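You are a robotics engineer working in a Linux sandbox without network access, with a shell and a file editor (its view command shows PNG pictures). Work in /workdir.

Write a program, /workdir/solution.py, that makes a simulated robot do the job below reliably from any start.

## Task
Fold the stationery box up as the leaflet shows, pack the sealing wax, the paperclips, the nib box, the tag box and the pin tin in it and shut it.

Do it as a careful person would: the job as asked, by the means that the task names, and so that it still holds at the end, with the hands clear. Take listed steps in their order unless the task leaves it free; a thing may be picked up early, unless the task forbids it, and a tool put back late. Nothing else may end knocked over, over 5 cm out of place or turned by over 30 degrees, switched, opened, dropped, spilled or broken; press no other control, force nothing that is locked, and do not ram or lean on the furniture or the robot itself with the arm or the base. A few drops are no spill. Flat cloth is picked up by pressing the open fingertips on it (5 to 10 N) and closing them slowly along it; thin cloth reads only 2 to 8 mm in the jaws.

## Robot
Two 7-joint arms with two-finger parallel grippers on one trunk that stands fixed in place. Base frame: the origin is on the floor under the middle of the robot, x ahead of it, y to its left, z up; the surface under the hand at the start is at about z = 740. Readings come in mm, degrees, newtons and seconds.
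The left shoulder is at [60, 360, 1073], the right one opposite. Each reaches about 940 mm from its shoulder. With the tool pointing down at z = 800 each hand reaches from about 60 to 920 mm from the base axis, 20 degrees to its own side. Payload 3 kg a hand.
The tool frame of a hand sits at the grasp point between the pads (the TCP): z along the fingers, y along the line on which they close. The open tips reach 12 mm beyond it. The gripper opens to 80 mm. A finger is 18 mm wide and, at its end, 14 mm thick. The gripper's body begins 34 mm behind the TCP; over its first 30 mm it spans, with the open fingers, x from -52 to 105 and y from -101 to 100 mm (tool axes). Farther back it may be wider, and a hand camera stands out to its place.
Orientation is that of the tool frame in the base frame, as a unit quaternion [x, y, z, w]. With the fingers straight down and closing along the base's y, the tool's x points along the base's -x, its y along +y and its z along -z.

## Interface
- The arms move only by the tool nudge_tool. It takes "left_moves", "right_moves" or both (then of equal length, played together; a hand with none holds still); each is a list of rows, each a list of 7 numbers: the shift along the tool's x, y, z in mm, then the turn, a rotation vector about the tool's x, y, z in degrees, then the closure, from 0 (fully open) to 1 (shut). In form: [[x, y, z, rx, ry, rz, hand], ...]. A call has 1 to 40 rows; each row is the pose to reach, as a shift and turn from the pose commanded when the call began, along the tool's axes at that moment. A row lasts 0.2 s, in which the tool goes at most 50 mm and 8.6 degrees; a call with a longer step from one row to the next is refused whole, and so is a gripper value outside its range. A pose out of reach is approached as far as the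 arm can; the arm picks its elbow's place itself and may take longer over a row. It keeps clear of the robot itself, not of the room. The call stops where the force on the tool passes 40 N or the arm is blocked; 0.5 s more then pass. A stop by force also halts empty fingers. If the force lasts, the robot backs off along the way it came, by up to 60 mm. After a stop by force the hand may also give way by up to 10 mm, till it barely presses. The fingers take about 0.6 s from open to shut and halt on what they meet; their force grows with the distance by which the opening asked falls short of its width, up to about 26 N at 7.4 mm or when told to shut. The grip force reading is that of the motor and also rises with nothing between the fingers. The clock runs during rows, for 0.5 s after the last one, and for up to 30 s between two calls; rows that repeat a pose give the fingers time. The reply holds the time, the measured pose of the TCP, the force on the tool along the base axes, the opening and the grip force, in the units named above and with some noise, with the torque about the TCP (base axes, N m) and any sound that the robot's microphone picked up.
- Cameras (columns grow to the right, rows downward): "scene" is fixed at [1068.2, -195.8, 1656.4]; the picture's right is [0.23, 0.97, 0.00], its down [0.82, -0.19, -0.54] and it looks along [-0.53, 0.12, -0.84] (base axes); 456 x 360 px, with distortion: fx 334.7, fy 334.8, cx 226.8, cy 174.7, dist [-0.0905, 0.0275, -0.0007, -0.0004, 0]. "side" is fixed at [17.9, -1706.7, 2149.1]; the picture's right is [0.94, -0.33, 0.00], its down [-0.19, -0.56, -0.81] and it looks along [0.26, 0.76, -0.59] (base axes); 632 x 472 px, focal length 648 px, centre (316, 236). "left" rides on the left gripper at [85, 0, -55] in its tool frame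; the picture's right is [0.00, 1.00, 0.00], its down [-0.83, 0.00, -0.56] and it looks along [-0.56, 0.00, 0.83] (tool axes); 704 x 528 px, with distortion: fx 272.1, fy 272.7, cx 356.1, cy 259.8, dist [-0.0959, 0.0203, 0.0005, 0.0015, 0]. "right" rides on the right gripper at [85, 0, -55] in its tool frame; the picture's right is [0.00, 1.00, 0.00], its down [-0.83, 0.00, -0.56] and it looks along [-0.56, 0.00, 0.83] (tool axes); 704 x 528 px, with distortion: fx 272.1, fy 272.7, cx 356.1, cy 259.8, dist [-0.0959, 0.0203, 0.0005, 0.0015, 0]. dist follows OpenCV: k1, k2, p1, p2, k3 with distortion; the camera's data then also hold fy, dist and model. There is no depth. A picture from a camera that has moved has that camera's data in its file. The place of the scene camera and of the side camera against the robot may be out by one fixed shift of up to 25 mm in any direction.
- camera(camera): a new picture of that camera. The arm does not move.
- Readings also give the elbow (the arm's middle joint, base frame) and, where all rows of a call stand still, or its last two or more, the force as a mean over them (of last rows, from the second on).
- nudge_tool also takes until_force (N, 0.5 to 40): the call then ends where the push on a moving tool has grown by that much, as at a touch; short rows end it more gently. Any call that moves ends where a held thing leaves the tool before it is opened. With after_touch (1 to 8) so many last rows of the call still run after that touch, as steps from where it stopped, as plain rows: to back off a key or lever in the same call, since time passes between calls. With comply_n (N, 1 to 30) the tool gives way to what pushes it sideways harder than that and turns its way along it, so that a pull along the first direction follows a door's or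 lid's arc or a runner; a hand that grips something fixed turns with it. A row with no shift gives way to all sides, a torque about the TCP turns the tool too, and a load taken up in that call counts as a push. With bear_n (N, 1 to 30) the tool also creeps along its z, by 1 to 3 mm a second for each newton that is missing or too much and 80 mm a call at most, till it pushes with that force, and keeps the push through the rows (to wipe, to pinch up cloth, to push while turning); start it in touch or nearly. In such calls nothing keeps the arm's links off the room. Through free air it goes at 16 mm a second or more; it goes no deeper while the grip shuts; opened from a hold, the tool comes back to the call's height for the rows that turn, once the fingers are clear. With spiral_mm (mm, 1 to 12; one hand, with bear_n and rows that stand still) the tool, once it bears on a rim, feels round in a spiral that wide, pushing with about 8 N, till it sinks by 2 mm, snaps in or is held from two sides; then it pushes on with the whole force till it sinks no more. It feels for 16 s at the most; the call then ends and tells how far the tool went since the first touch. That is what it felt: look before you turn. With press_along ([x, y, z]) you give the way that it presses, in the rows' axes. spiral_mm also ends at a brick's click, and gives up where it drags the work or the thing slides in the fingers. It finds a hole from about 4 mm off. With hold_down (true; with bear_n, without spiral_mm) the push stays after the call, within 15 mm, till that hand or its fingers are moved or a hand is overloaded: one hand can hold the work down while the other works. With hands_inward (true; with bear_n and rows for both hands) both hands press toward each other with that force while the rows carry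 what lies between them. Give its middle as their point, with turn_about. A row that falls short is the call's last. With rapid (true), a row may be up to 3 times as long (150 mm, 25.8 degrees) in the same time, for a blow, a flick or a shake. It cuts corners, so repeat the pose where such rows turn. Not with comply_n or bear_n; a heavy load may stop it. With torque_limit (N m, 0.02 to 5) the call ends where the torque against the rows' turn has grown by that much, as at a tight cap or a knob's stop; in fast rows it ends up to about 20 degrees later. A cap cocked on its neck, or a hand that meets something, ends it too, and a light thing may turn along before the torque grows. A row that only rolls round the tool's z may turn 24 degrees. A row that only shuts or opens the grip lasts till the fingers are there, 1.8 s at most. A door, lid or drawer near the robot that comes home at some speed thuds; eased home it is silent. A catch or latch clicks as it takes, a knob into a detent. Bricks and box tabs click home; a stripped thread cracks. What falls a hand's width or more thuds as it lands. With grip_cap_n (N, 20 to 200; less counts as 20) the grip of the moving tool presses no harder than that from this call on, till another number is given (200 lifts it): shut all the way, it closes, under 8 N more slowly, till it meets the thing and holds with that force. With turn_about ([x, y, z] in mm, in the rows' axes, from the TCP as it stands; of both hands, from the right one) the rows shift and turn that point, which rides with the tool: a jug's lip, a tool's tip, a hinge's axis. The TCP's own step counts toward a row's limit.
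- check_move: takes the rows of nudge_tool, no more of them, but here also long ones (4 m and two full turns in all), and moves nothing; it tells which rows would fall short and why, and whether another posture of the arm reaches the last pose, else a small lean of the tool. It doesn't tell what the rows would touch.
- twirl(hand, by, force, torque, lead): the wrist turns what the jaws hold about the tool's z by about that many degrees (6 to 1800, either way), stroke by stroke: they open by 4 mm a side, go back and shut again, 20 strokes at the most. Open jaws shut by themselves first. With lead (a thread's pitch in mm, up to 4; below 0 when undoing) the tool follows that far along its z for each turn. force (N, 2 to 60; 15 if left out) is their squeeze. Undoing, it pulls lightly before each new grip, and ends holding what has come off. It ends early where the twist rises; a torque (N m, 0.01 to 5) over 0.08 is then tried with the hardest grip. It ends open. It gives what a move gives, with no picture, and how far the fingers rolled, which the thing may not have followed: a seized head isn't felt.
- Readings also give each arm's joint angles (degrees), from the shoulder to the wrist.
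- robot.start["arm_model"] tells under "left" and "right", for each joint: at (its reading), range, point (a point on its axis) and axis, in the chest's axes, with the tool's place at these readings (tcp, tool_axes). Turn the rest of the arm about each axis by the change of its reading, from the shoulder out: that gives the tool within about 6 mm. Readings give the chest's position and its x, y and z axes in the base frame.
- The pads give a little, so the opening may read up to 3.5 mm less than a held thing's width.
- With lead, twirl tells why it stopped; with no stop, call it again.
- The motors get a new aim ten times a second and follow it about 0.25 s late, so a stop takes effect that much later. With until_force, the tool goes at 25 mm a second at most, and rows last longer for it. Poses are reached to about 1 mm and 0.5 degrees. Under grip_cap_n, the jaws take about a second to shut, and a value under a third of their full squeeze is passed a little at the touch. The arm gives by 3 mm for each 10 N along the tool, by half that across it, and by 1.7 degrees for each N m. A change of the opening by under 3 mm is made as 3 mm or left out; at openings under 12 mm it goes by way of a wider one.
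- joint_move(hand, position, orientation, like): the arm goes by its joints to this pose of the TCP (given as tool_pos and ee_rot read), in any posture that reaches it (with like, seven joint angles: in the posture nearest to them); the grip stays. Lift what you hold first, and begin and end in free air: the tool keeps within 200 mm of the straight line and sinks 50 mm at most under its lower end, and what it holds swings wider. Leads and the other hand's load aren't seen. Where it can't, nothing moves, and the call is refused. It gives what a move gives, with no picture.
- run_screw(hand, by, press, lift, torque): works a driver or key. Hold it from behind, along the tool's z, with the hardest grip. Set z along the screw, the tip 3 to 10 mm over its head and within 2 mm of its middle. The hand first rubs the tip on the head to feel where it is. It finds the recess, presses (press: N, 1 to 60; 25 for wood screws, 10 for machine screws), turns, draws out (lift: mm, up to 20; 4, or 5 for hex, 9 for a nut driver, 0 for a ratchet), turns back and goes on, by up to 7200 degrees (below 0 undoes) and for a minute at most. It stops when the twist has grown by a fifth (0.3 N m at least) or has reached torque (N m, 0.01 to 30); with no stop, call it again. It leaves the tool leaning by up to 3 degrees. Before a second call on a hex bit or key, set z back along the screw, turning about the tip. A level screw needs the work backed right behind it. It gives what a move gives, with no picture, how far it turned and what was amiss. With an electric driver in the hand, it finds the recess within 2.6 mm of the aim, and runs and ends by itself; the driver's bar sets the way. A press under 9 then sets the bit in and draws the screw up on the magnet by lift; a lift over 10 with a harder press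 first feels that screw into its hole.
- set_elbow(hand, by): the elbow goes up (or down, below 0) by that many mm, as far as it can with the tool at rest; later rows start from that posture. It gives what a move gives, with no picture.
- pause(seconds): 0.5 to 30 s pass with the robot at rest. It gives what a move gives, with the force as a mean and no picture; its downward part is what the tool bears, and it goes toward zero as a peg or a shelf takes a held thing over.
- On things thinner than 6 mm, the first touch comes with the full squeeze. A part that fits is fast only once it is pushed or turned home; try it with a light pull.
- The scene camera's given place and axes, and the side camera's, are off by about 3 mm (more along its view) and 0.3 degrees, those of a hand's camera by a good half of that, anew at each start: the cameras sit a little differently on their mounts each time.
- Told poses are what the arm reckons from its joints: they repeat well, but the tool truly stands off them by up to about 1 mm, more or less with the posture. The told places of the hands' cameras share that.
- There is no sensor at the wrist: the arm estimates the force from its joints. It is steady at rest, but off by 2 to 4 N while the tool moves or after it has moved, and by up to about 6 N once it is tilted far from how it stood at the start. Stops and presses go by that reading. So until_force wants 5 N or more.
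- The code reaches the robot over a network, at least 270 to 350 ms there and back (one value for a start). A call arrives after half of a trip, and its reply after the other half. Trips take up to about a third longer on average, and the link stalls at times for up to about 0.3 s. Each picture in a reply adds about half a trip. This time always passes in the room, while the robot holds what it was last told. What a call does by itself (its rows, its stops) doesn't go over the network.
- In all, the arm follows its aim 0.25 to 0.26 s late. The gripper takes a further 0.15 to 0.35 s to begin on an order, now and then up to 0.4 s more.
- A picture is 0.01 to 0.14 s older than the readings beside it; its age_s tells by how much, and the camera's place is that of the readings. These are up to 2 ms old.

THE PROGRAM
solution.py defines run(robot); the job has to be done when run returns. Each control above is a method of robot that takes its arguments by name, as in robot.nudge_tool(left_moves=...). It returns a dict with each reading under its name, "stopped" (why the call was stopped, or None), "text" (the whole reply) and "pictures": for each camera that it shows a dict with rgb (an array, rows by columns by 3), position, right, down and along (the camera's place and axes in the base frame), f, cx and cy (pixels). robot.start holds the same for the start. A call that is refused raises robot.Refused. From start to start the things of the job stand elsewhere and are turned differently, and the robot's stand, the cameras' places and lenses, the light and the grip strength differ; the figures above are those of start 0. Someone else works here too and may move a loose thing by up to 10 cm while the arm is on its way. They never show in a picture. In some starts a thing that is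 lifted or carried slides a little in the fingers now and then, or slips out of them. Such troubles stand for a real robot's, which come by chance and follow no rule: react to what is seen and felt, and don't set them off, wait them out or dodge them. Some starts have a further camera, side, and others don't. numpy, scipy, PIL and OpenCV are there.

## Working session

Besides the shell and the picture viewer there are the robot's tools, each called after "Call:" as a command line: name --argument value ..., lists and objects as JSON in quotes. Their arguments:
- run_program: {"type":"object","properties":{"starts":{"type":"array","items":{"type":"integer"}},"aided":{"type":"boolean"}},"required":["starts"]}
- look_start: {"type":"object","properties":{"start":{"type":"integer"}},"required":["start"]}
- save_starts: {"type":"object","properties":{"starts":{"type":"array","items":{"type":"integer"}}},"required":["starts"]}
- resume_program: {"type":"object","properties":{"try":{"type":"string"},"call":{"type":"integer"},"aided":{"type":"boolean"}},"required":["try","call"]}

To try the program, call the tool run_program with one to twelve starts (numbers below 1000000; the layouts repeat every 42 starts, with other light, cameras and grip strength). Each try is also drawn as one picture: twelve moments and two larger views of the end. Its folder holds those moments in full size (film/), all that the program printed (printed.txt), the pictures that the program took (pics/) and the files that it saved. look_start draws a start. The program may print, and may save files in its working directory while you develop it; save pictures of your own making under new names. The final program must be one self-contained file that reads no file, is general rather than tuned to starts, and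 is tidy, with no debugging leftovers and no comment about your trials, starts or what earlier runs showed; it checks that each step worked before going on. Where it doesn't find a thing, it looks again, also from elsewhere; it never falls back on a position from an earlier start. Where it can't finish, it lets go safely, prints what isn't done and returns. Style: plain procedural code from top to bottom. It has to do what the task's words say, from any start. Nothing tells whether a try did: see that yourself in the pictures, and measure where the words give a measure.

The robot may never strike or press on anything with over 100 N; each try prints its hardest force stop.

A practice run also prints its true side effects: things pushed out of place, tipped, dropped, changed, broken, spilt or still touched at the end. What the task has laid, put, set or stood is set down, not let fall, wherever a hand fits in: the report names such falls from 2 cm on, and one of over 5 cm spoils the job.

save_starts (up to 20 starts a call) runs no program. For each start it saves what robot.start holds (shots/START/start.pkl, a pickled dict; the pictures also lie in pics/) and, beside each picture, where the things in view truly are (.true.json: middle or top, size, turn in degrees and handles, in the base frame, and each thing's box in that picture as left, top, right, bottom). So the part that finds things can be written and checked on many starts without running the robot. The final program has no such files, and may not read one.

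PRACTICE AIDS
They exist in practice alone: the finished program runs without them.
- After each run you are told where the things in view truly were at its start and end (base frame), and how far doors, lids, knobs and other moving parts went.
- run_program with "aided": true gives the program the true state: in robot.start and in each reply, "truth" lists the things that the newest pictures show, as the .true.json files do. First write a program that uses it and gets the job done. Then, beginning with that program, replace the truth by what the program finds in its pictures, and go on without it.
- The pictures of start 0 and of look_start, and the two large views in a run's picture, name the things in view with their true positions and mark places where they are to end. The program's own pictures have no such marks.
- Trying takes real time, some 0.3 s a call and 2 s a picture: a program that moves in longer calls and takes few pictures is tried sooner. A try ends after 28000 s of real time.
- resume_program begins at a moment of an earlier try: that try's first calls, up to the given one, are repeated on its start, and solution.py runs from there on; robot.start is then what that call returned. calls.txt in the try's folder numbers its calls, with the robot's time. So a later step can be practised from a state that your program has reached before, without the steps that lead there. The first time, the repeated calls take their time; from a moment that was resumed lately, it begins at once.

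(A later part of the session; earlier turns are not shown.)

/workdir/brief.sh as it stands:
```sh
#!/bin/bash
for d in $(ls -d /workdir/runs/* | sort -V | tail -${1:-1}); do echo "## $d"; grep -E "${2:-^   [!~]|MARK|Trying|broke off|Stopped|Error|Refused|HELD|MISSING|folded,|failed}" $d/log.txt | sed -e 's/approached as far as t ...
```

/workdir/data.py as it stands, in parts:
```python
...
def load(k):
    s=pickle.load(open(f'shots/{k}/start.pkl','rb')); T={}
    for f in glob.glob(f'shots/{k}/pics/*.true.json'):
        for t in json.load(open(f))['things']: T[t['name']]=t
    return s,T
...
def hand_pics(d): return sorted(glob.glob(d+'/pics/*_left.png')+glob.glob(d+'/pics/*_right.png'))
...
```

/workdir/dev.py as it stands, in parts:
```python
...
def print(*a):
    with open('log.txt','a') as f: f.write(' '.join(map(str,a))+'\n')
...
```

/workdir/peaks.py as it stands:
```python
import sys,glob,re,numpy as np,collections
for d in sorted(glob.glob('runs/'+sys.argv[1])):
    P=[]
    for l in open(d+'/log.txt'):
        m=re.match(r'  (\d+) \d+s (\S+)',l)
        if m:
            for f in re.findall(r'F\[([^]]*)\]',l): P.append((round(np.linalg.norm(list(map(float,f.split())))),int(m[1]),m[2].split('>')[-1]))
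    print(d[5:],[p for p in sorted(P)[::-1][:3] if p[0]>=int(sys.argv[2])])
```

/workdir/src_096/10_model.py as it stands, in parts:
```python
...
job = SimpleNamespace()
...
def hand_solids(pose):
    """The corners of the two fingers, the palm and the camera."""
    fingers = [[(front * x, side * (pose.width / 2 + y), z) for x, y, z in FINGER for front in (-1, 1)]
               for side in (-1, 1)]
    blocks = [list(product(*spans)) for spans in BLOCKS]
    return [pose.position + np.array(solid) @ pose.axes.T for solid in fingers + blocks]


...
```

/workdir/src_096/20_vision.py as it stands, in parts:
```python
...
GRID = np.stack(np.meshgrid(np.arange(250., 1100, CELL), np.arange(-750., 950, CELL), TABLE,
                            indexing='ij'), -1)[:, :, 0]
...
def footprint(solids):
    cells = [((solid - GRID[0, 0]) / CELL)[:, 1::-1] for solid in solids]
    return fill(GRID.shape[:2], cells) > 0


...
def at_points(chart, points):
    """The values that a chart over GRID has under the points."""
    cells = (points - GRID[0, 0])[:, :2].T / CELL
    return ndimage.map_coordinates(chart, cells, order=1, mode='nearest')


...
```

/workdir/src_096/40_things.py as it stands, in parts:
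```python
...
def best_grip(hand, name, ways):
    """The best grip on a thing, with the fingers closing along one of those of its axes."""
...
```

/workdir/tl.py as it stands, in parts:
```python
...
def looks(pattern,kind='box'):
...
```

```bash
cd /workdir; ./brief.sh 097 '^   ! .*(leant|limit|blocked|force)|broke off|Stopped|Error|MISSING|failed|The box is' | cut -c1-260; python3 peaks.py '097*' 34; for d in runs/097*; do echo -n "$d $(grep -c 'MARK.*fold' $d/log.txt); "; done
```

```text
## /workdir/runs/065_start0

## /workdir/runs/066_start0
   ! 597.5 ['stopped in row 6 (right hand): the force on the tool passed its limit at 40 N (the readings are from after the stop)']

## /workdir/runs/067_start0

## /workdir/runs/068_start0

## /workdir/runs/069_start0

## /workdir/runs/070_start0
   ! 518.1 ['stopped in row 12 (left hand): the force on the tool passed its limit at 40 N (the readings are from after the stop)']

## /workdir/runs/071_start0

## /workdir/runs/072_start85

## /workdir/runs/072_start87

## /workdir/runs/072_start91

## /workdir/runs/072_start99

## /workdir/runs/072_start103

## /workdir/runs/072_start106

## /workdir/runs/072_start107

## /workdir/runs/072_start112

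## /workdir/runs/072_start122

## /workdir/runs/072_start124

## /workdir/runs/073_start0
   ! 37 ["stopped in row 4 (right hand): the force on the tool changed by as much as was asked
Stopped, because the front ear panel does not stay folded. Not done: folding the box.

## /workdir/runs/074_start0

## /workdir/runs/074_start18

## /workdir/runs/075_start10

## /workdir/runs/076_start0

## /workdir/runs/077_start0
   ! 379 ["stopped in row 4 (right hand): the force on the tool changed by as much as was asked
   ! 398 ["stopped in row 4 (left hand): the force on the tool changed by as much as was asked
   ! 399 ["stopped in row 6 (left hand): the force on the tool changed by as much as was asked
   ! 446 ["stopped in row 3 (left hand): the force on the tool changed by as much as was asked
   ! 465 ["stopped in row 4 (left hand): the force on the tool changed by as much as was asked
   ! 484 ["stopped in row 4 (left hand): the force on the tool changed by as much as was asked
   ! 485 ["stopped in row 6 (left hand): the force on the tool changed by as much as was asked
   ! 494 ["stopped in row 4 (left hand): the force on the tool changed by as much as was asked
   ! 495 ["stopped in row 5 (left hand): the force on the tool changed by as much as was asked
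   ! 504 ["stopped in row 4 (left hand): the force on the tool changed by as much as was asked
   ! 505 ["stopped in row 4 (left hand): the force on the tool changed by as much as was asked
Stopped, because the tag box is not in its place in the box. Not done: packing it, shutting it.

## /workdir/runs/077_start1
   ! 265 ['stopped in row 3 (right hand): the force on the tool passed its limit at 40 N (the readings are from after the stop)
   ! 421 ["stopped in row 11 (right hand): the force on the tool changed by as much as was asked
   ! 422 ["stopped in row 6 (right hand): the force on the tool changed by as much as was asked
   ! 427 ["stopped in row 10 (right hand): the force on the tool changed by as much as was asked
   ! 428 ["stopped in row 5 (right hand): the force on the tool changed by as much as was asked
   ! 433 ["stopped in row 10 (right hand): the force on the tool changed by as much as was asked
   ! 434 ["stopped in row 5 (right hand): the force on the tool changed by as much as was asked
   ! 436 ["stopped in row 11 (right hand): the force on the tool changed by as much as was asked
   ! 437 ["stopped in row 5 (right hand): the force on the tool changed by as much as was asked
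The box is folded, packed and shut.

## /workdir/runs/077_start22
LOOK failed the outline of the box is unclear
   ! 366 ["stopped in row 4 (left hand): the force on the tool changed by as much as was asked
   ! 373 ["stopped in row 10 (left hand): the force on the tool changed by as much as was asked
   ! 385 ["stopped in row 4 (left hand): the force on the tool changed by as much as was asked
   ! 518 ["stopped in row 4 (left hand): the force on the tool changed by as much as was asked
Stopped, because out of reach. Not done: packing it, shutting it.
   ! 523 ["stopped in row 4 (left hand): the force on the tool changed by as much as was asked
   ! 524 ["stopped in row 3 (left hand): the force on the tool changed by as much as was asked

## /workdir/runs/077_start38
   ! 256 ['the right forearm leant on something, up to 8 N']
   ! 257 ['the right forearm leant on something, up to 9 N']
   ! 258 ['the right forearm leant on something, up to 9 N']
   ! 369 ["stopped in row 3 (left hand): the force on the tool changed by as much as was asked
   ! 370 ["stopped in row 6 (left hand): the force on the tool changed by as much as was asked
The box is folded, packed and shut.

## /workdir/runs/078_start2

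## /workdir/runs/078_start3

## /workdir/runs/078_start4

## /workdir/runs/078_start5

## /workdir/runs/078_start6

## /workdir/runs/078_start7

## /workdir/runs/078_start8
   ! 72 ["stopped in row 5 (right hand): the force on the tool changed by as much as was asked
   ! 73 ["stopped in row 5 (right hand): the force on the tool changed by as much as was asked
   ! 82 ["stopped in row 5 (right hand): the force on the tool changed by as much as was asked
   ! 83 ["stopped in row 5 (right hand): the force on the tool changed by as much as was asked
   ! 100 ["stopped in row 3 (left hand): the force on the tool changed by as much as was asked

## /workdir/runs/078_start9
   ! 114 ["stopped in row 3 (left hand): the force on the tool changed by as much as was asked
   ! 115 ["stopped in row 4 (left hand): the force on the tool changed by as much as was asked
   ! 133 ["stopped in row 2 (right hand): the force on the tool changed by as much as was asked
   ! 134 ["stopped in row 5 (right hand): the force on the tool changed by as much as was asked

## /workdir/runs/079_start8

## /workdir/runs/080_start2

## /workdir/runs/081_start38
   ! 368 ["stopped in row 9 (left hand): the force on the tool changed by as much as was asked
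   ! 369 ["stopped in row 4 (left hand): the force on the tool changed by as much as was asked
   ! 396 ["stopped in row 9 (left hand): the force on the tool changed by as much as was asked
   ! 397 ["stopped in row 4 (left hand): the force on the tool changed by as much as was asked

## /workdir/runs/082_start2
THINGS 149 nib box MISSING 0.4s
   ! 209 ['stopped in row 6 (right hand): the force on the tool passed its limit at 40 N (the readings are from after the stop)
Stopped, because the front panel does not stay folded. Not done: folding the box, packing it, shutting it.

## /workdir/runs/082_start5
NameError: name 'over_the_box' is not defined

## /workdir/runs/082_start8
NameError: name 'over_the_box' is not defined

## /workdir/runs/082_start9
   ! 120 ['stopped in row 6 (left hand): the force on the tool passed its limit at 46 N (the readings are from after the stop)
NameError: name 'over_the_box' is not defined

## /workdir/runs/083_start2

## /workdir/runs/084_start2

## /workdir/runs/085_start6
THINGS 44 sealing wax MISSING; pin tin [123.4 461.3 10.0] yaw159 tilt0 err[-0.6 0.8 0.0 0.0] 0.2s
   ! 250 ['stopped in row 2 (left hand): the force on the tool passed its limit at 40 N (the readings are from after the stop)
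   ! 301 ['stopped in row 3 (left hand): the force on the tool passed its limit at 47 N (the readings are from after the stop)
   ! 352 ['stopped in row 3 (left hand): the force on the tool passed its limit at 54 N (the readings are from after the stop)
THINGS 393 sealing wax MISSING; pin tin [-73.0 399.0 10.0] yaw172 tilt0 err[-0.6 0.2 0.0 0.0] 0.2s
   ! 403 ['stopped in row 3 (left hand): the force on the tool passed its limit at 54 N (the readings are from after the stop)
Stopped, because the front panel does not stay folded. Not done: folding the box, packing it, shutting it.

## /workdir/runs/085_start7
THINGS 101 pin tin MISSING 0.3s
THINGS 122 pin tin MISSING 0.3s
THINGS 166 pin tin MISSING 0.4s
THINGS 240 pin tin MISSING 0.4s
THINGS 270 pin tin MISSING 0.3s
THINGS 354 pin tin MISSING 0.3s
THINGS 436 pin tin MISSING 0.3s
The box is folded, packed and shut.

## /workdir/runs/085_start8
   ! 230 ['stopped in row 2 (right hand): the force on the tool passed its limit at 43 N (the readings are from after the stop)
   ! 247 ['stopped in row 3 (right hand): the force on the tool passed its limit at 49 N (the readings are from after the stop)
   ! 264 ['stopped in row 3 (right hand): the force on the tool passed its limit at 48 N (the readings are from after the stop)
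The box is folded, packed and shut.

## /workdir/runs/085_start9
The box is folded, packed and shut.

## /workdir/runs/086_start2

## /workdir/runs/087_start2
   ! 339 ['the right forearm leant on something, up to 4 N']

## /workdir/runs/088_start2

## /workdir/runs/089_start2

## /workdir/runs/090_start6

## /workdir/runs/091_start2
   ! 229 ['stopped in row 18 (right hand): the force on the tool passed its limit at 40 N (the readings are from after the stop)
Stopped, because the flap panel does not stay folded. Not done: folding the box, packing it, shutting it.

## /workdir/runs/091_start6
THINGS 44 sealing wax MISSING; pin tin [124.0 461.7 10.0] yaw150 tilt0 err[-0.9 0.2 0.0 0.0] 0.2s
   ! 349 ["stopped in row 10 (left hand): the force on the tool changed by as much as was asked
   ! 350 ["stopped in row 5 (left hand): the force on the tool changed by as much as was asked
SEEN 389 pin tin MISSING 0.0s
THINGS 393 pin tin MISSING 0.2s
THINGS 402 pin tin MISSING 0.0s
Stopped, because the pin tin cannot be found. Not done: packing it, shutting it.

## /workdir/runs/091_start22
Stopped, because the side panel does not stay folded. Not done: folding the box, packing it, shutting it.

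## /workdir/runs/091_start38
   ! 410 ["stopped in row 6 (left hand): the force on the tool changed by as much as was asked
   ! 411 ["stopped in row 4 (left hand): the force on the tool changed by as much as was asked
   ! 420 ["stopped in row 5 (left hand): the force on the tool changed by as much as was asked
   ! 421 ["stopped in row 5 (left hand): the force on the tool changed by as much as was asked
Stopped, because the pin tin is not in its place in the box. Not done: packing it, shutting it.

## /workdir/runs/092_start0

## /workdir/runs/093_start2
   ! 364 ['stopped in row 5 (right hand): the force on the tool passed its limit at 44 N (the readings are from after the stop)
A step broke off: stopped in row 5 (right hand): the force on the tool passed its limit at 44 N (the readings are from after the stop)
Stopped, because the back panel does not stay folded. Not done: folding the box, packing it, shutting it.

## /workdir/runs/093_start10
   ! 179 ['stopped in row 20 (left hand): the force on the tool passed its limit at 40 N (the readings are from after the stop)
A step broke off: stopped in row 20 (left hand): the force on the tool passed its limit at 40 N (the readings are from after the stop)
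A step broke off: a thing has slipped from the fingers.
A step broke off: stopped in row 9 (right hand): the held thing left the tool
A step broke off: a thing has slipped from the fingers.
A step broke off: a thing has slipped from the fingers.
A step broke off: a thing has slipped from the fingers.
   ! 504 ["stopped in row 3 (right hand): the force on the tool changed by as much as was asked
   ! 514 ["stopped in row 10 (right hand): the force on the tool changed by as much as was asked
   ! 515 ["stopped in row 5 (right hand): the force on the tool changed by as much as was asked
   ! 525 ["stopped in row 9 (right hand): the force on the tool changed by as much as was asked
   ! 526 ["stopped in row 4 (right hand): the force on the tool changed by as much as was asked
   ! 536 ["stopped in row 10 (right hand): the force on the tool changed by as much as was asked
   ! 537 ["stopped in row 4 (right hand): the force on the tool changed by as much as was asked
   ! 554 ["stopped in row 10 (right hand): the force on the tool changed by as much as was asked
   ! 555 ["stopped in row 4 (right hand): the force on the tool changed by as much as was asked
   ! 566 ["stopped in row 10 (right hand): the force on the tool changed by as much as was asked
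   ! 567 ["stopped in row 4 (right hand): the force on the tool changed by as much as was asked
   ! 577 ["stopped in row 10 (right hand): the force on the tool changed by as much as was asked
   ! 578 ["stopped in row 3 (right hand): the force on the tool changed by as much as was asked
   ! 588 ['stopped in row 9 (right hand): the force on the tool passed its limit at 40 N (the readings are from after the stop)
A step broke off: stopped in row 9 (right hand): the force on the tool passed its limit at 40 N (the readings are from after the stop)
   ! 598 ["stopped in row 10 (right hand): the force on the tool changed by as much as was asked
   ! 599 ["stopped in row 3 (right hand): the force on the tool changed by as much as was asked
   ! 609 ['stopped in row 9 (right hand): the force on the tool passed its limit at 40 N (the readings are from after the stop)
A step broke off: stopped in row 9 (right hand): the force on the tool passed its limit at 40 N (the readings are from after the stop)
   ! 619 ['stopped in row 10 (right hand): the force on the tool passed its limit at 40 N (the readings are from after the stop)
A step broke off: stopped in row 10 (right hand): the force on the tool passed its limit at 40 N (the readings are from after the stop)
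   ! 629 ["stopped in row 10 (right hand): the force on the tool changed by as much as was asked
   ! 630 ["stopped in row 3 (right hand): the force on the tool changed by as much as was asked
   ! 640 ["stopped in row 10 (right hand): the force on the tool changed by as much as was asked
   ! 641 ['stopped in row 3 (right hand): the force on the tool passed its limit at 71 N (the readings are from after the stop)
A step broke off: stopped in row 3 (right hand): the force on the tool passed its limit at 71 N (the readings are from after the stop)
Stopped, because the nib box is not in its place in the box. Not done: packing it, shutting it.

## /workdir/runs/093_start22
A step broke off: a thing has slipped from the fingers.
A step broke off: the tag box has moved.
A step broke off: a thing has slipped from the fingers.
A step broke off: a thing has slipped from the fingers.
THINGS 455 pin tin MISSING 0.1s
THINGS 474 pin tin MISSING 0.1s
A step broke off: a thing has slipped from the fingers.
THINGS 490 pin tin MISSING 0.3s
THINGS 528 pin tin MISSING 0.3s
A step broke off: a thing has slipped from the fingers.
THINGS 544 pin tin MISSING 0.4s
   ! 547 ["stopped in row 9 (right hand): the force on the tool changed by as much as was asked
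   ! 548 ["stopped in row 4 (right hand): the force on the tool changed by as much as was asked
THINGS 555 paperclips [-2.4 46.4 12.8] yaw166 tilt0 err[0.3 0.7 -0.2 0.0]; pin tin MISSING 0.5s
THINGS 566 sealing wax [-37.1 0.1 11.8] yaw1 tilt0 err[-0.7 1.3 -0.2 0.0]; paperclips [-3.9 46.1 12.8] yaw165 tilt0 err[-0.5 0.2 -0.2 0.0]; nib box [-35.2 -43.6 11.8] yaw
   ! 569 ["stopped in row 9 (right hand): the force on the tool changed by as much as was asked
   ! 570 ["stopped in row 5 (right hand): the force on the tool changed by as much as was asked
   ! 580 ["stopped in row 9 (right hand): the force on the tool changed by as much as was asked
   ! 581 ["stopped in row 5 (right hand): the force on the tool changed by as much as was asked
A step broke off: there is no room for the fingers beside the pin tin.
   ! 608 ["stopped in row 12 (right hand): the force on the tool changed by as much as was asked
   ! 609 ["stopped in row 5 (right hand): the force on the tool changed by as much as was asked
A step broke off: the pin tin does not go down into its place.
   ! 610 ["stopped in row 3 (right hand): the force on the tool changed by as much as was asked
   ! 611 ["stopped in row 5 (right hand): the force on the tool changed by as much as was asked
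THINGS 619 pin tin MISSING 0.4s
SEEN 619 pin tin MISSING 0.0s
A step broke off: the pin tin has moved.
A step broke off: the pin tin has moved.
THINGS 689 pin tin MISSING 0.0s
SEEN 689 pin tin MISSING 0.0s
A step broke off: the pin tin has moved.
A step broke off: the pin tin has moved.
Stopped, because the pin tin is not in its place in the box. Not done: packing it, shutting it.

## /workdir/runs/093_start38
A step broke off: a thing has slipped from the fingers.
A step broke off: a thing has slipped from the fingers.
   ! 405 ["stopped in row 10 (left hand): the force on the tool changed by as much as was asked
   ! 406 ["stopped in row 4 (left hand): the force on the tool changed by as much as was asked
   ! 417 ["stopped in row 10 (left hand): the force on the tool changed by as much as was asked
   ! 418 ["stopped in row 4 (left hand): the force on the tool changed by as much as was asked
   ! 428 ["stopped in row 10 (left hand): the force on the tool changed by as much as was asked
   ! 429 ["stopped in row 4 (left hand): the force on the tool changed by as much as was asked
   ! 439 ["stopped in row 9 (left hand): the force on the tool changed by as much as was asked
   ! 440 ["stopped in row 4 (left hand): the force on the tool changed by as much as was asked
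   ! 450 ["stopped in row 8 (left hand): the force on the tool changed by as much as was asked
   ! 451 ["stopped in row 4 (left hand): the force on the tool changed by as much as was asked
   ! 461 ["stopped in row 8 (left hand): the force on the tool changed by as much as was asked
   ! 462 ["stopped in row 4 (left hand): the force on the tool changed by as much as was asked
   ! 472 ["stopped in row 9 (left hand): the force on the tool changed by as much as was asked
   ! 473 ["stopped in row 5 (left hand): the force on the tool changed by as much as was asked
   ! 483 ["stopped in row 10 (left hand): the force on the tool changed by as much as was asked
   ! 484 ["stopped in row 5 (left hand): the force on the tool changed by as much as was asked
   ! 494 ["stopped in row 9 (left hand): the force on the tool changed by as much as was asked
   ! 495 ["stopped in row 4 (left hand): the force on the tool changed by as much as was asked
   ! 505 ["stopped in row 9 (left hand): the force on the tool changed by as much as was asked
   ! 506 ["stopped in row 4 (left hand): the force on the tool changed by as much as was asked
   ! 516 ["stopped in row 10 (left hand): the force on the tool changed by as much as was asked
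   ! 517 ["stopped in row 5 (left hand): the force on the tool changed by as much as was asked
   ! 527 ["stopped in row 9 (left hand): the force on the tool changed by as much as was asked
   ! 528 ["stopped in row 4 (left hand): the force on the tool changed by as much as was asked
   ! 538 ["stopped in row 9 (left hand): the force on the tool changed by as much as was asked
   ! 539 ["stopped in row 4 (left hand): the force on the tool changed by as much as was asked
   ! 549 ["stopped in row 9 (left hand): the force on the tool changed by as much as was asked
   ! 550 ["stopped in row 4 (left hand): the force on the tool changed by as much as was asked
   ! 560 ["stopped in row 10 (left hand): the force on the tool changed by as much as was asked
   ! 561 ["stopped in row 5 (left hand): the force on the tool changed by as much as was asked
   ! 571 ["stopped in row 10 (left hand): the force on the tool changed by as much as was asked
   ! 572 ["stopped in row 4 (left hand): the force on the tool changed by as much as was asked
   ! 582 ["stopped in row 10 (left hand): the force on the tool changed by as much as was asked
   ! 583 ["stopped in row 5 (left hand): the force on the tool changed by as much as was asked
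   ! 593 ["stopped in row 10 (left hand): the force on the tool changed by as much as was asked
   ! 594 ["stopped in row 5 (left hand): the force on the tool changed by as much as was asked
   ! 604 ["stopped in row 10 (left hand): the force on the tool changed by as much as was asked
   ! 605 ["stopped in row 5 (left hand): the force on the tool changed by as much as was asked
   ! 615 ["stopped in row 8 (left hand): the force on the tool changed by as much as was asked
   ! 616 ["stopped in row 4 (left hand): the force on the tool changed by as much as was asked
   ! 626 ["stopped in row 10 (left hand): the force on the tool changed by as much as was asked
   ! 627 ["stopped in row 5 (left hand): the force on the tool changed by as much as was asked
Stopped, because the pin tin is not in its place in the box. Not done: packing it, shutting it.

## /workdir/runs/094_start2
The box is folded, packed and shut.

## /workdir/runs/094_start126
The box is folded, packed and shut.

## /workdir/runs/094_start127
   ! 417 ["stopped in row 11 (left hand): the force on the tool changed by as much as was asked
   ! 418 ["stopped in row 5 (left hand): the force on the tool changed by as much as was asked
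The box is folded, packed and shut.

## /workdir/runs/094_start129
The box is folded, packed and shut.

## /workdir/runs/094_start130
A step broke off: the nib box is not square in the fingers.
The box is folded, packed and shut.

## /workdir/runs/094_start131
A step broke off: stopped in row 11 (right hand): the held thing left the tool
A step broke off: stopped in row 16 (left hand): the held thing left the tool
A step broke off: stopped in row 5 (right hand): the held thing left the tool
A step broke off: the nib box has moved.
   ! 468 ["stopped in row 3 (right hand): the force on the tool changed by as much as was asked
The box is folded, packed and shut.

## /workdir/runs/094_start137
A step broke off: the pin tin has moved.
A step broke off: stopped in row 18 (right hand): the held thing left the tool
The box is folded, packed and shut.

## /workdir/runs/094_start138
The box is folded, packed and shut.

## /workdir/runs/095_start22

## /workdir/runs/095_start126
   ! 170 ['stopped in row 6 (right hand): the force on the tool passed its limit at 41 N (the readings are from after the stop)
   ! 272 ['stopped in row 6 (right hand): the force on the tool passed its limit at 41 N (the readings are from after the stop)

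## /workdir/runs/095_start131
   ! 110 ['stopped in row 4 (right hand): the force on the tool passed its limit at 40 N (the readings are from after the stop)
   ! 224 ['stopped in row 4 (right hand): the force on the tool passed its limit at 46 N (the readings are from after the stop)
   ! 288 ['stopped in row 5 (right hand): the force on the tool passed its limit at 48 N (the readings are from after the stop)

## /workdir/runs/095_start138

## /workdir/runs/096_start139
The box is folded, packed and shut.

## /workdir/runs/096_start140
A step broke off: stopped in row 18 (left hand): the held thing left the tool
The box is folded, packed and shut.

## /workdir/runs/096_start141
The box is folded, packed and shut.

## /workdir/runs/096_start142
THINGS 59 tag box MISSING 0.4s
THINGS 102 tag box MISSING 0.4s
THINGS 135 tag box MISSING 0.5s
THINGS 169 tag box MISSING 0.5s
THINGS 203 tag box MISSING 0.4s
THINGS 270 tag box MISSING 0.4s
THINGS 300 tag box MISSING 0.4s
THINGS 341 tag box MISSING 0.4s
THINGS 402 tag box MISSING 0.4s
THINGS 478 tag box MISSING 0.4s
THINGS 514 tag box MISSING 0.4s
A step broke off: the nib box has moved.
The box is folded, packed and shut.

## /workdir/runs/096_start143
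A step broke off: the nib box has moved.
The box is folded, packed and shut.

## /workdir/runs/096_start144
A step broke off: the sealing wax has moved.
   ! 31 ["stopped in row 3 (right hand): the force on the tool changed by as much as was asked
A step broke off: stopped in row 13 (left hand): the held thing left the tool
A step broke off: stopped in row 6 (left hand): the held thing left the tool
The box is folded, packed and shut.

## /workdir/runs/096_start145
The box is folded, packed and shut.

## /workdir/runs/096_start146
The box is folded, packed and shut.

## /workdir/runs/096_start147
The box is folded, packed and shut.

## /workdir/runs/096_start148
The box is folded, packed and shut.

## /workdir/runs/096_start149
Stopped, because the blank does not slide into place. Not done: placing the blank, folding the box, packing it, shutting it.

## /workdir/runs/096_start150
A step broke off: the nib box has moved.
The box is folded, packed and shut.

## /workdir/runs/097_start151
The box is folded, packed and shut.

## /workdir/runs/097_start152
A step broke off: stopped in row 11 (right hand): the held thing left the tool
   ! 381 ["stopped in row 13 (right hand): the force on the tool changed by as much as was asked
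   ! 382 ["stopped in row 4 (right hand): the force on the tool changed by as much as was asked
The box is folded, packed and shut.

## /workdir/runs/097_start153
THINGS 169 tag box MISSING 0.4s
THINGS 253 tag box MISSING 0.5s
THINGS 287 tag box MISSING 0.5s
   ! 372 ['stopped in row 5 (left hand): the force on the tool passed its limit at 40 N (the readings are from after the stop)
A step broke off: stopped in row 5 (left hand): the force on the tool passed its limit at 40 N (the readings are from after the stop)
   ! 382 ['stopped in row 6 (left hand): the force on the tool passed its limit at 40 N (the readings are from after the stop)
A step broke off: stopped in row 6 (left hand): the force on the tool passed its limit at 40 N (the readings are from after the stop)
   ! 395 ["stopped in row 4 (left hand): the force on the tool changed by as much as was asked
   ! 437 ["stopped in row 10 (right hand): the force on the tool changed by as much as was asked
   ! 438 ["stopped in row 4 (right hand): the force on the tool changed by as much as was asked
   ! 475 ["stopped in row 10 (right hand): the force on the tool changed by as much as was asked
   ! 476 ["stopped in row 5 (right hand): the force on the tool changed by as much as was asked
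The box is folded, packed and shut.

## /workdir/runs/097_start154
The box is folded, packed and shut.

## /workdir/runs/097_start155
The box is folded, packed and shut.

## /workdir/runs/097_start156
The box is folded, packed and shut.

## /workdir/runs/097_start157
A step broke off: the sealing wax has moved.
THINGS 87 nib box MISSING; tag box [281.2 572.5 9.0] yaw62 tilt0 err[4.5 1.7 0.0 0.0] 0.5s
THINGS 109 nib box MISSING; tag box [287.4 653.5 9.0] yaw65 tilt0 err[5.0 1.9 0.0 0.0] 0.4s
THINGS 131 nib box MISSING; tag box [209.5 667.8 9.0] yaw67 tilt0 err[4.3 2.4 0.0 0.0] 0.4s
THINGS 153 nib box MISSING; tag box [198.6 680.1 9.0] yaw71 tilt0 err[5.4 2.3 0.0 0.0] 0.4s
THINGS 174 sealing wax [145.0 -331.6 9.0] yaw4 tilt0 err[-4.0 -0.4 0.0 0.0]; nib box MISSING; tag box [170.8 686.3 9.0] yaw73 tilt0 err[4.9 2.8 0.0 0.0] 0.4s
THINGS 209 nib box MISSING 0.4s
THINGS 244 nib box MISSING; tag box [169.4 685.8 9.0] yaw72 tilt0 err[5.1 2.8 0.0 0.0] 0.5s
THINGS 292 nib box MISSING; tag box [168.7 684.5 9.0] yaw70 tilt0 err[4.4 1.4 0.0 0.0] 0.4s
THINGS 320 nib box MISSING 0.4s
THINGS 360 nib box MISSING; tag box [165.5 685.0 9.0] yaw71 tilt0 err[4.2 2.3 0.0 0.0] 0.4s
THINGS 394 nib box MISSING; tag box [164.9 685.8 9.0] yaw73 tilt0 err[5.2 3.1 0.0 0.0] 0.4s
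THINGS 429 nib box MISSING; tag box [167.0 683.4 9.0] yaw72 tilt0 err[4.8 2.2 0.0 0.0] 0.5s
THINGS 463 nib box MISSING 0.5s
THINGS 497 nib box MISSING; tag box [134.3 690.0 9.0] yaw74 tilt0 err[4.6 1.9 0.0 0.0] 0.5s
THINGS 553 nib box MISSING; tag box [137.6 690.2 9.0] yaw73 tilt0 err[4.9 2.1 0.0 0.0] 0.4s
The box is folded, packed and shut.

## /workdir/runs/097_start158
   ! 331 ["stopped in row 8 (left hand): the force on the tool changed by as much as was asked
   ! 332 ["stopped in row 4 (left hand): the force on the tool changed by as much as was asked
A step broke off: a finger met something beside the tag box.
The box is folded, packed and shut.

## /workdir/runs/097_start159
The box is folded, packed and shut.

## /workdir/runs/097_start160
A step broke off: the nib box is not square in the fingers.
   ! 397 ["stopped in row 3 (left hand): the force on the tool changed by as much as was asked
The box is folded, packed and shut.

## /workdir/runs/097_start169
The box is folded, packed and shut.

## /workdir/runs/097_start191
A step broke off: the sealing wax has moved.
The box is folded, packed and shut.

097_start151 []
097_start152 []
097_start153 []
097_start154 []
097_start155 []
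097_start156 []
097_start157 []
097_start158 []
097_start159 []
097_start160 []
097_start169 []
097_start191 []
runs/097_start151 10; runs/097_start152 10; runs/097_start153 10; runs/097_start154 10; runs/097_start155 10; runs/097_start156 10; runs/097_start157 10; runs/097_start158 10; runs/097_start159 10; runs/097_start160 10; runs/097_start169 12; runs/097_start191 10; 
```

View /workdir/runs/097_start153/film.png

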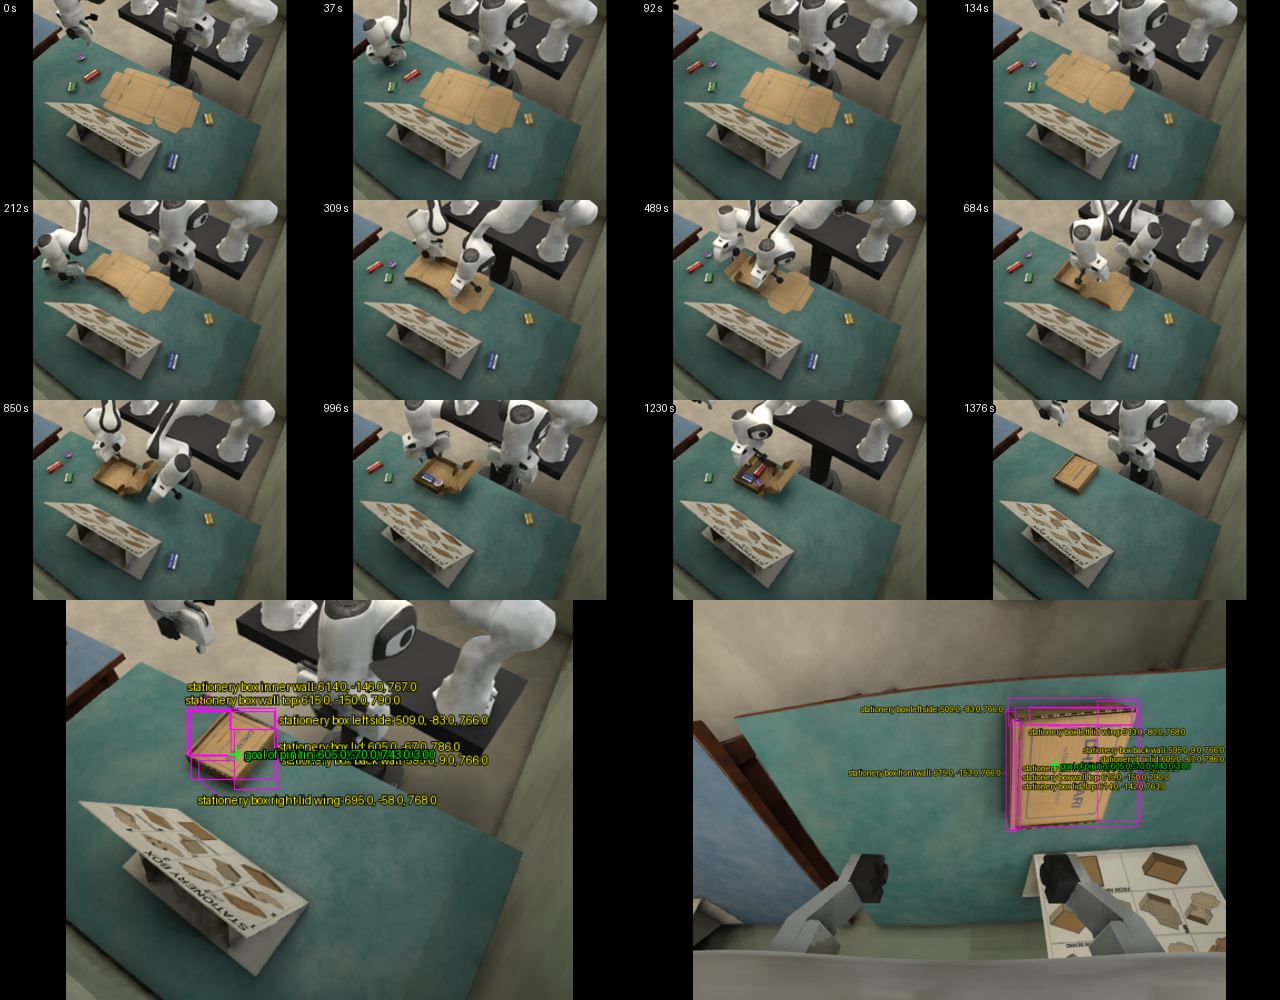

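```bash
cd /workdir; show(){ awk -v a=$2 -v b=$3 '{n=($1~/^[0-9]+$/)?$1:$2} n>=a&&n<=b' runs/$1/log.txt | cut -c1-200; }; show 097_start153 363 396; echo; show 097_start158 323 352; echo;  grep -n -B12 -A3 "not square" runs/097_start160/log.txt | cut -c1-200; cat src/60_pack.py
```

```text
  363 850s attempt>raise_back_wall |l [-0.1 267.4 66.8] F[-1  1 -1] | lid=6
  364 852s raise_back_wall>set_width |r [-95.8 -46.4 33.1] F[ 1  2 -1] w24 g0 | 
  365 857s look_from_home>go_home |l [-29.9 308.1 253.1] F[ 1 -1  0] w80 |r [-83.4 -149.5 252.4] F[1 0 0] w80 | 
  366 858s look_from_home>go_home |l [-29.9 308.1 253.1] F[ 1 -1  0] w80 |r [-83.5 -149.6 252.4] F[1 0 0] w80 | 
  367 860s look_from_home>go_home | 
LOOK 369 604.4 -71.7 6.8 back=38 lid=7 ERR -1.5 -0.6 -0.3 lid=1 0.7s
THINGS 369 tag box [255.4 499.3 9.0] yaw25 tilt0 err[-3.5 5.5 0.0 0.0] 0.6s
MARK 369 860s fold [11  4  1] [16 -1  0]
DO 369 pack left tag box [255.4 499.3 9.0]
  370 866s pick>come_over |l [255.4 498.8 209.0] F[-1  1  2] w80 |r [-83.0 -149.9 253.0] F[0 1 0] w80 | 
  372 868s pack>pick |l [257.0 494.9 89.5] F[0 1 0] w52 | 
   ! 372 ['stopped in row 5 (left hand): the force on the tool passed its limit at 40 N (the readings are from after the stop); the commanded pose is now the measured one']
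  373 870s pick>wait |l [256.9 495.2 89.7] F[-1  2  0] w52 |r [-83.0 -149.9 253.0] F[0 1 1] w80 | 
  374 874s _>look_down |l [261.2 488.4 208.0] F[ 0  1 -1] w80 |r [-83.0 -149.8 253.0] F[1 1 1] w80 | 
  376 877s _>look_down |l [211.8 369.5 207.8] F[1 1 0] w80 |r [-82.7 -149.2 252.9] F[1 0 0] w80 | 
  378 880s _>look_down |l [243.2 637.4 208.2] F[ 1  1 -1] w80 |r [-82.8 -149.2 253.0] F[0 1 1] w80 | 
SEEN 379 tag box [256.5 494.2 9.0] yaw15 tilt0 err[-1.7 0.5 0.0 0.0] 1.2s
MARK 379 880s down [-18   1  -1] [16 -1  0]
DO 379 pack left tag box [256.5 494.2 9.0]
  380 885s pick>come_over |l [256.8 493.8 208.0] F[ 1  1 -3] w80 |r [-82.7 -149.2 253.0] F[1 0 0] w80 | 
  382 887s pack>pick |l [257.6 493.6 78.6] F[1 0 1] w52 | 
   ! 382 ['stopped in row 6 (left hand): the force on the tool passed its limit at 40 N (the readings are from after the stop); the commanded pose is now the measured one']
  383 889s pick>wait |l [257.7 493.4 78.8] F[1 0 0] w52 |r [-82.8 -149.3 252.9] F[ 1  0 -1] w80 | 
  384 893s _>look_down |l [260.5 488.1 208.4] F[ 0  2 -1] w80 |r [-82.7 -149.2 252.9] F[ 1  1 -1] w80 | 
  386 896s _>look_down |l [211.2 368.5 208.4] F[-1  2 -1] w80 |r [-82.7 -149.5 252.9] F[1 1 0] w80 | 
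  388 900s _>look_down |l [244.6 636.3 208.1] F[0 0 0] w80 |r [-82.6 -149.4 252.9] F[0 1 0] w80 | 
SEEN 389 tag box [256.3 494.1 9.0] yaw15 tilt0 err[-1.9 0.4 0.0 0.0] 1.1s
MARK 389 900s down [-18   0   0] [16 -1  0]
DO 389 pack left tag box [256.3 494.1 9.0]
  390 904s pick>come_over |l [256.4 494.5 208.5] F[1 2 0] w80 |r [-82.6 -149.4 253.0] F[1 0 0] w80 | 
  392 907s pack>pick |l [255.8 493.7 58.3] F[1 1 1] w52 | 
  394 909s pack>pick |l [255.8 495.2 44.8] F[-2  0  0] w52 | 
  395 911s pick>lower |l [256.0 495.0 35.2] F[ 1  1 -1] w52 | 
   ! 395 ["stopped in row 4 (left hand): the force on the tool changed by as much as was asked; the commanded pose now lies on the row's line, as far along as the tool got"]
  396 915s pick>lower |l [255.6 495.3 4.3] F[0 1 0] w52 | 

  323 740s look_from_home>go_home | 
LOOK 325 580.2 -68.1 -1.4 back=35 lid=9 ERR 0.5 0.1 -0.4 lid=3 0.7s
MARK 325 740s fold [7 8 1] [-9 24  2]
DO 325 pack left tag box [-55.5 424.2 9.0]
  326 744s pick>come_over |l [-56.5 423.8 207.7] F[ 1 -1 -1] w80 |r [-35.8 -162.8 253.5] F[-1 -1  0] w80 | 
  328 747s pack>pick |l [-54.6 424.3 59.2] F[-1 -1  0] w52 | 
  330 749s pack>pick |l [-54.4 424.1 43.7] F[-1 -2  0] w52 | 
   ~ 330 tag box free [578.0 401.0 9.0 0.0] was [535.0 356.0 9.0 0.0]
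  331 752s pick>lower |l [-54.8 424.2 18.3] F[-1 -2  1] w52 | 
   ! 331 ["stopped in row 8 (left hand): the force on the tool changed by as much as was asked; the commanded pose now lies on the row's line, as far along as the tool got"]
  332 753s pick>lower |l [-54.7 424.5 18.3] F[-2 -2  1] w52 | 
   ! 332 ["stopped in row 4 (left hand): the force on the tool changed by as much as was asked; the commanded pose now lies on the row's line, as far along as the tool got"]
  333 757s _>look_down |l [0.7 426.3 207.2] F[-1 -1  0] w80 |r [-36.2 -162.9 253.6] F[-1  2  0] w80 | 
  335 760s _>look_down |l [-80.9 294.1 208.0] F[-2 -1  0] w80 |r [-36.2 -162.9 253.6] F[-1  1 -1] w80 | 
  337 764s _>look_down |l [-88.4 563.7 206.9] F[-1 -1  0] w80 |r [-36.2 -162.8 253.6] F[0 0 0] w80 | 
THINGS 338 tag box [-12.7 469.8 9.0] yaw165 tilt0 err[1.2 0.8 0.0 0.0] 0.1s
SEEN 338 tag box [-12.7 469.8 9.0] yaw165 tilt0 err[1.2 0.8 0.0 0.0] 1.2s
MARK 338 764s down [ -7 -10  -1] [-9 24  3]
DO 338 pack left tag box [-12.7 469.8 9.0]
  339 768s pick>come_over |l [-12.6 469.6 207.1] F[ 0  0 -1] w80 |r [-36.2 -162.7 253.6] F[0 0 0] w80 | 
  341 770s pack>pick |l [-13.6 471.0 58.9] F[-1 -1  1] w52 | 
  343 773s pack>pick |l [-12.8 469.8 43.7] F[1 0 0] w52 | 
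  344 775s pick>lower |l [-12.4 470.2 9.3] F[ 0 -1  0] w52 | 
  345 776s pick>lower |l [-12.7 470.1 4.1] F[ 0 -1  0] w52 | 
  346 779s pick>set_width |l [-12.7 470.1 4.0] F[ 0 -1  0] w37 g22 | 
   = 346 tag box held [1.1 -0.4 7.0 0.0]
  347 786s pack>carry |l [44.8 -25.1 72.0] F[-2  1 -2] w37 |r [-30.2 -377.1 253.0] F[0 2 1] w80 | back=38
  348 789s pack>lower |l [45.2 -25.0 12.0] F[ 0 -1  0] w37 | 
  349 790s pack>lower |l [45.3 -25.2 7.2] F[-1 -2  1] w37 | 
  350 792s let_go>set_width |l [45.3 -25.2 7.2] F[-1 -2  0] w44 g0 | 
   = 350 tag box free [625.0 -93.0 12.0 0.0]
  351 794s pack>let_go |l [45.3 -24.5 37.1] F[0 0 0] w44 | 
  352 800s _>look_down |l [84.3 -13.6 208.5] F[-2 -1 -1] w80 |r [-30.8 -366.5 253.1] F[ 0 -1 -2] w80 | 

349-LOOK 371 581.3 69.5 -179.1 ERR -1.0 0.7 0.4 0.8s
350-SEEN 371 sealing wax [35.4 3.8 11.8] yaw180 tilt0 err[-0.0 0.1 -0.2 0.0] 1.2s
351-MARK 371 855s down [7 3 0] [32  0  0]
352-DO 371 pack left nib box [98.6 -285.4 9.0]
353-  372 861s pick>come_over |l [97.1 -285.6 209.1] F[1 2 0] w80 |r [46.7 299.7 252.1] F[-1  1 -2] w80 | 
354-  374 863s pack>pick |l [97.7 -285.6 59.3] F[1 2 2] w69 | 
355-  376 866s pack>pick |l [97.3 -284.8 44.3] F[1 1 0] w69 | 
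356-   ~ 376 nib box free [461.0 423.0 9.0 0.0] was [478.0 353.0 9.0 0.0]
357-  377 868s pick>lower |l [96.9 -284.9 8.2] F[0 2 2] w69 | 
358-  378 869s pick>lower |l [96.8 -284.7 3.7] F[0 1 2] w69 | 
359-  379 872s pick>set_width |l [96.7 -284.7 3.8] F[0 1 2] g19 | 
360-  380 874s pick>set_width |l [96.7 -284.7 3.8] F[0 1 1] w69 g0 | 
361:A step broke off: the nib box is not square in the fingers.
362-  381 878s _>look_down |l [42.2 -284.1 207.9] F[1 1 1] w80 |r [46.8 299.5 252.2] F[-1  1  0] w80 | 
363-  383 881s _>look_down |l [129.3 -155.0 208.4] F[-1  0  0] w80 |r [46.8 299.5 252.2] F[-1  2  0] w80 | 
364-  385 884s _>look_down |l [125.9 -425.2 207.8] F[1 2 1] w80 |r [46.8 299.6 252.2] F[0 2 0] w80 | 

# ---------------------------------------------------- packing and shutting

# In the order of packing: the thing's axis along which it is gripped, how far beyond the middle
# of the box it goes, and its y in the front row and in the back row.
PLACES = {
    'tag box': (1, 45, (-25, 29)),
    'pin tin': (1, 43, (-38, 42)),
    'sealing wax': (1, -37, (0, 4)),
    'nib box': (0, -36, (-43, 47)),
    'paperclips': (0, -34, (-41, 45)),
}


def toward_lid(name):
    return in_box(frame_of(job.things[name])[0])[1]


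def packing_plan():
    """The place for each thing. Things from behind the lid go in the front row."""
    rows = {}
    for pair in (('tag box', 'pin tin'), ('nib box', 'paperclips')):
        rows.update(zip(sorted(pair, key=toward_lid), (1, 0)))
    rows['sealing wax'] = rows['nib box']
    return {name: -x * near_side() + ys[rows[name]] * EY + (CARD + THINGS[name][2] / 2) * UP
            for name, (_, x, ys) in PLACES.items()}


def can_pack(hand, name):
    grip = best_grip(hand, name, PLACES[name][:1])
    return is_level(name) and grip.room > job.least_room and grip.pose.axes[2, 2] < -0.999


def pack(hand, name, place):
    """Brings the thing in over the hand's own end of the box and sets it down on the floor."""
    own_end = EY if hand == hand_at(EY) else -EY
    axes = frame_of(job.box)[1] @ attitude(near_side() if name == 'sealing wax' else own_end)
    obstacles = obstacles_to(name)
    pick(hand, name, PLACES[name][:1])
    start = job.aim[hand]
    load = (solids_of(name, job.things[name])[0] - start.position) @ start.axes @ axes.T
    positions = [in_base(job.box, place + by * EY) - load.mean(axis=0) for by in (0, -2, 2, -4, 4)]
    end = Pose(max(positions, key=lambda at: min(room_between([at + load], obstacles), 3.5)), axes, 0)
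    if abs(in_box(start.position)[:2]).max() > SIDE_X:
        gate = end._replace(position=in_base(job.box, place * EX + 145 * own_end))
        height = passing_height(start.position, gate.position)
        carry(hand, above(start, height), above(gate, height), above(end, 84))
    else:
        height = 50 if start.axes[:, 0] @ axes[:, 0] > 0.9 else 95
        carry(hand, above(start, height), above(end, height))
    if lower(hand, end) > 15:
        raise Trouble(f'the {name} does not go down into its place')
    check_load(hand)
    let_go(hand)
    job.packed.add(name)


def is_packed(name, place):
    """Whether the thing was set down and lies at its place, clear of where wings and flap go."""
    corners = in_box(solids_of(name, job.things[name])[0])
    return (name in job.packed and is_level(name) and abs(corners.mean(axis=0) - place).max() < 7.5
            and abs(corners[:, 0]).max() < 89 and corners[:, 1].min() > -68)


def pack_things():
    plan = packing_plan()
    for _ in range(24):
        left = [name for name, place in plan.items() if not is_packed(name, place)]
        if not left:
            return
        inside = [name for name in left if abs(toward_lid(name)) < WALL_Y]
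        name = max(inside, key=lambda name: job.things[name]['z']) if inside else left[0]
        hand = hand_at((toward_lid(name) - WALL_Y) * EY)
        handle(hand, name, room_for_folding(job.box), plan[name])
    raise Trouble(f'the {left[0]} is not in its place in the box')


def on_flap(lid, flap, radius):
    """The pose that pushes on the flap's outer face while the back wall stands upright."""
    point = on_lid(90, lid, LID_LENGTH, 0) + turn(EX, 90 + lid + flap) @ vec(0, radius, -CARD / 2)
    return touching(point, attitude(-EY, -EY, 28), part=HEEL)


def shut_lid():
    """One hand brings the lid over and presses it shut; the other tucks the flap in."""
    hand, helper = hand_at(EY), hand_at(-EY)
    hover({helper: on_side_wall(), hand: behind_lid(14, 1, 160)})
    pinch(helper, on_side_wall())
    move(hand, behind_lid(*LID_WAY[1]))
    move(hand, *(behind_lid(*place) for place in LID_WAY[2:]), behind_lid(90, 40, 135), step=9)
    set_width(helper, 24)
    waiting = touching(vec(0, -150, 85), attitude(-EY, -EY, 28))
    clear = job.aim[helper].position - 35 * job.aim[helper].axes[:, 2]
    move(helper, job.aim[helper]._replace(position=clear), waiting, step=20)
    move(hand, behind_lid(90, 55, 125), behind_lid(90, 65, 108), behind_lid(90, 71, 95), step=5)
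    look({'back': 90, 'lid': 70})
    move_both({hand: [behind_lid(90, 71, 95)], helper: [on_flap(71, 55, 28)]}, step=12)
    move(helper, on_flap(71, 90, 24), on_flap(71, 110, 24), step=3)
    move_both({hand: [behind_lid(90, lid, 95) for lid in range(72, 80)],
               helper: [on_flap(lid, 181 - lid, 24) for lid in range(72, 80)]}, step=4, rest=1)
    move(helper, touching(vec(0, -100, 66), attitude(-EY, -EY, 28)), step=5)
    move_both({hand: [behind_lid(90, lid, 95) for lid in (84, 88, 91, 94.5)]}, step=2.5)
    wait(SETTING_TIME)
    move(hand, raised(job.aim[hand], 20), step=4)


def shut_box():
    look_from_home()
    for _ in range(4):
        attempt(shut_lid)
        job.box.update(back=60, lid=30)
        go_home()
        wait(3)
        look({'back': 88, 'lid': 90})
        if job.box['back'] + job.box['lid'] > 172:
            return
    raise Trouble('the lid does not stay shut')
```

```bash
cd /workdir && cat > to.py <<'E'
import sys
from data import *
exec(''.join(open(f).read() for f in sorted(glob.glob('src/*.py'))))
d='runs/097_start153'; S=pickle.load(open(d+'/states.pkl','rb')); L=pickle.load(open(d+'/looks.pkl','rb'))
st=S[389]; vars(job).update({k:(np.float64(v) if isinstance(v,np.ndarray) and v.dtype==np.float16 else v) for k,v in st.items()})
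g=best_grip('left','tag box',(1,)); print(g, at_points(job.to_obstacle,np.vstack(hand_solids(g.pose))).min())
im=np.zeros(GRID.shape,'u1'); im[job.to_edge>0]=(120,120,40); im[job.to_obstacle==0]=(0,0,200); im[footprint(hand_solids(g.pose))]+=np.uint8([100,100,50])
im=cv2.resize(im[::-1,::-1],None,fx=3,fy=3,interpolation=0)
fs=[f for f in hand_pics(d) if '/000' not in f]
k=[l for l in L if l['n']==379][0]['pics']; print(k)
o=[cv2.imread(fs[i])[::-1,::-1] for i in (0,k[1],k[2],k[2]+1)]
im=cv2.resize(im,(1408,704))
cv2.imwrite('pics/m8.png',cv2.resize(np.vstack([im,np.hstack(o[:2]),np.hstack(o[2:])]),None,fx=.7,fy=.7))
E
python3 to.py; grep -E "^(372|382|392) " runs/097_start153/joints.txt
```

```text
Grip(score=np.float64(116.48749068925245), room=np.float64(122.29798500941564), size=np.float64(38.00000000000007), pose=Pose(position=array([800.09375, 449.4375 , 756.     ]), axes=array([[-0.93041757, -0.36650123,  0.        ],
       [-0.36650123,  0.93041757,  0.        ],
       [ 0.        ,  0.        , -1.        ]]), width=np.float64(52.00000000000007))) 0.0
[105, 106, 107]
372 [[-7.3, 50.9, 0.2, 75.3, 0.7, 53.1, 15.5], [16.2, -3.9, -1.1, 133.7, -0.2, 50.3, 15.2], [355.0, 397.1, 1207.9], [119.0, -345.0, 1394.1], [800.5, 450.4, 841.5], [539.8, -230.5, 1005.1]]
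382 [[-6.2, 52.7, -0.9, 73.7, 1.3, 53.8, 13.9], [16.2, -3.8, -1.0, 133.6, -0.2, 50.3, 15.3], [359.1, 394.0, 1199.2], [118.9, -344.0, 1393.9], [801.5, 449.1, 830.6], [539.9, -229.8, 1005.0]]
392 [[-5.5, 54.2, -1.9, 74.3, 2.1, 51.5, 13.6], [16.2, -3.8, -1.0, 133.5, -0.2, 50.3, 15.3], [362.8, 392.0, 1191.1], [118.9, -344.0, 1393.9], [799.6, 449.0, 810.3], [540.2, -229.9, 1005.0]]
```

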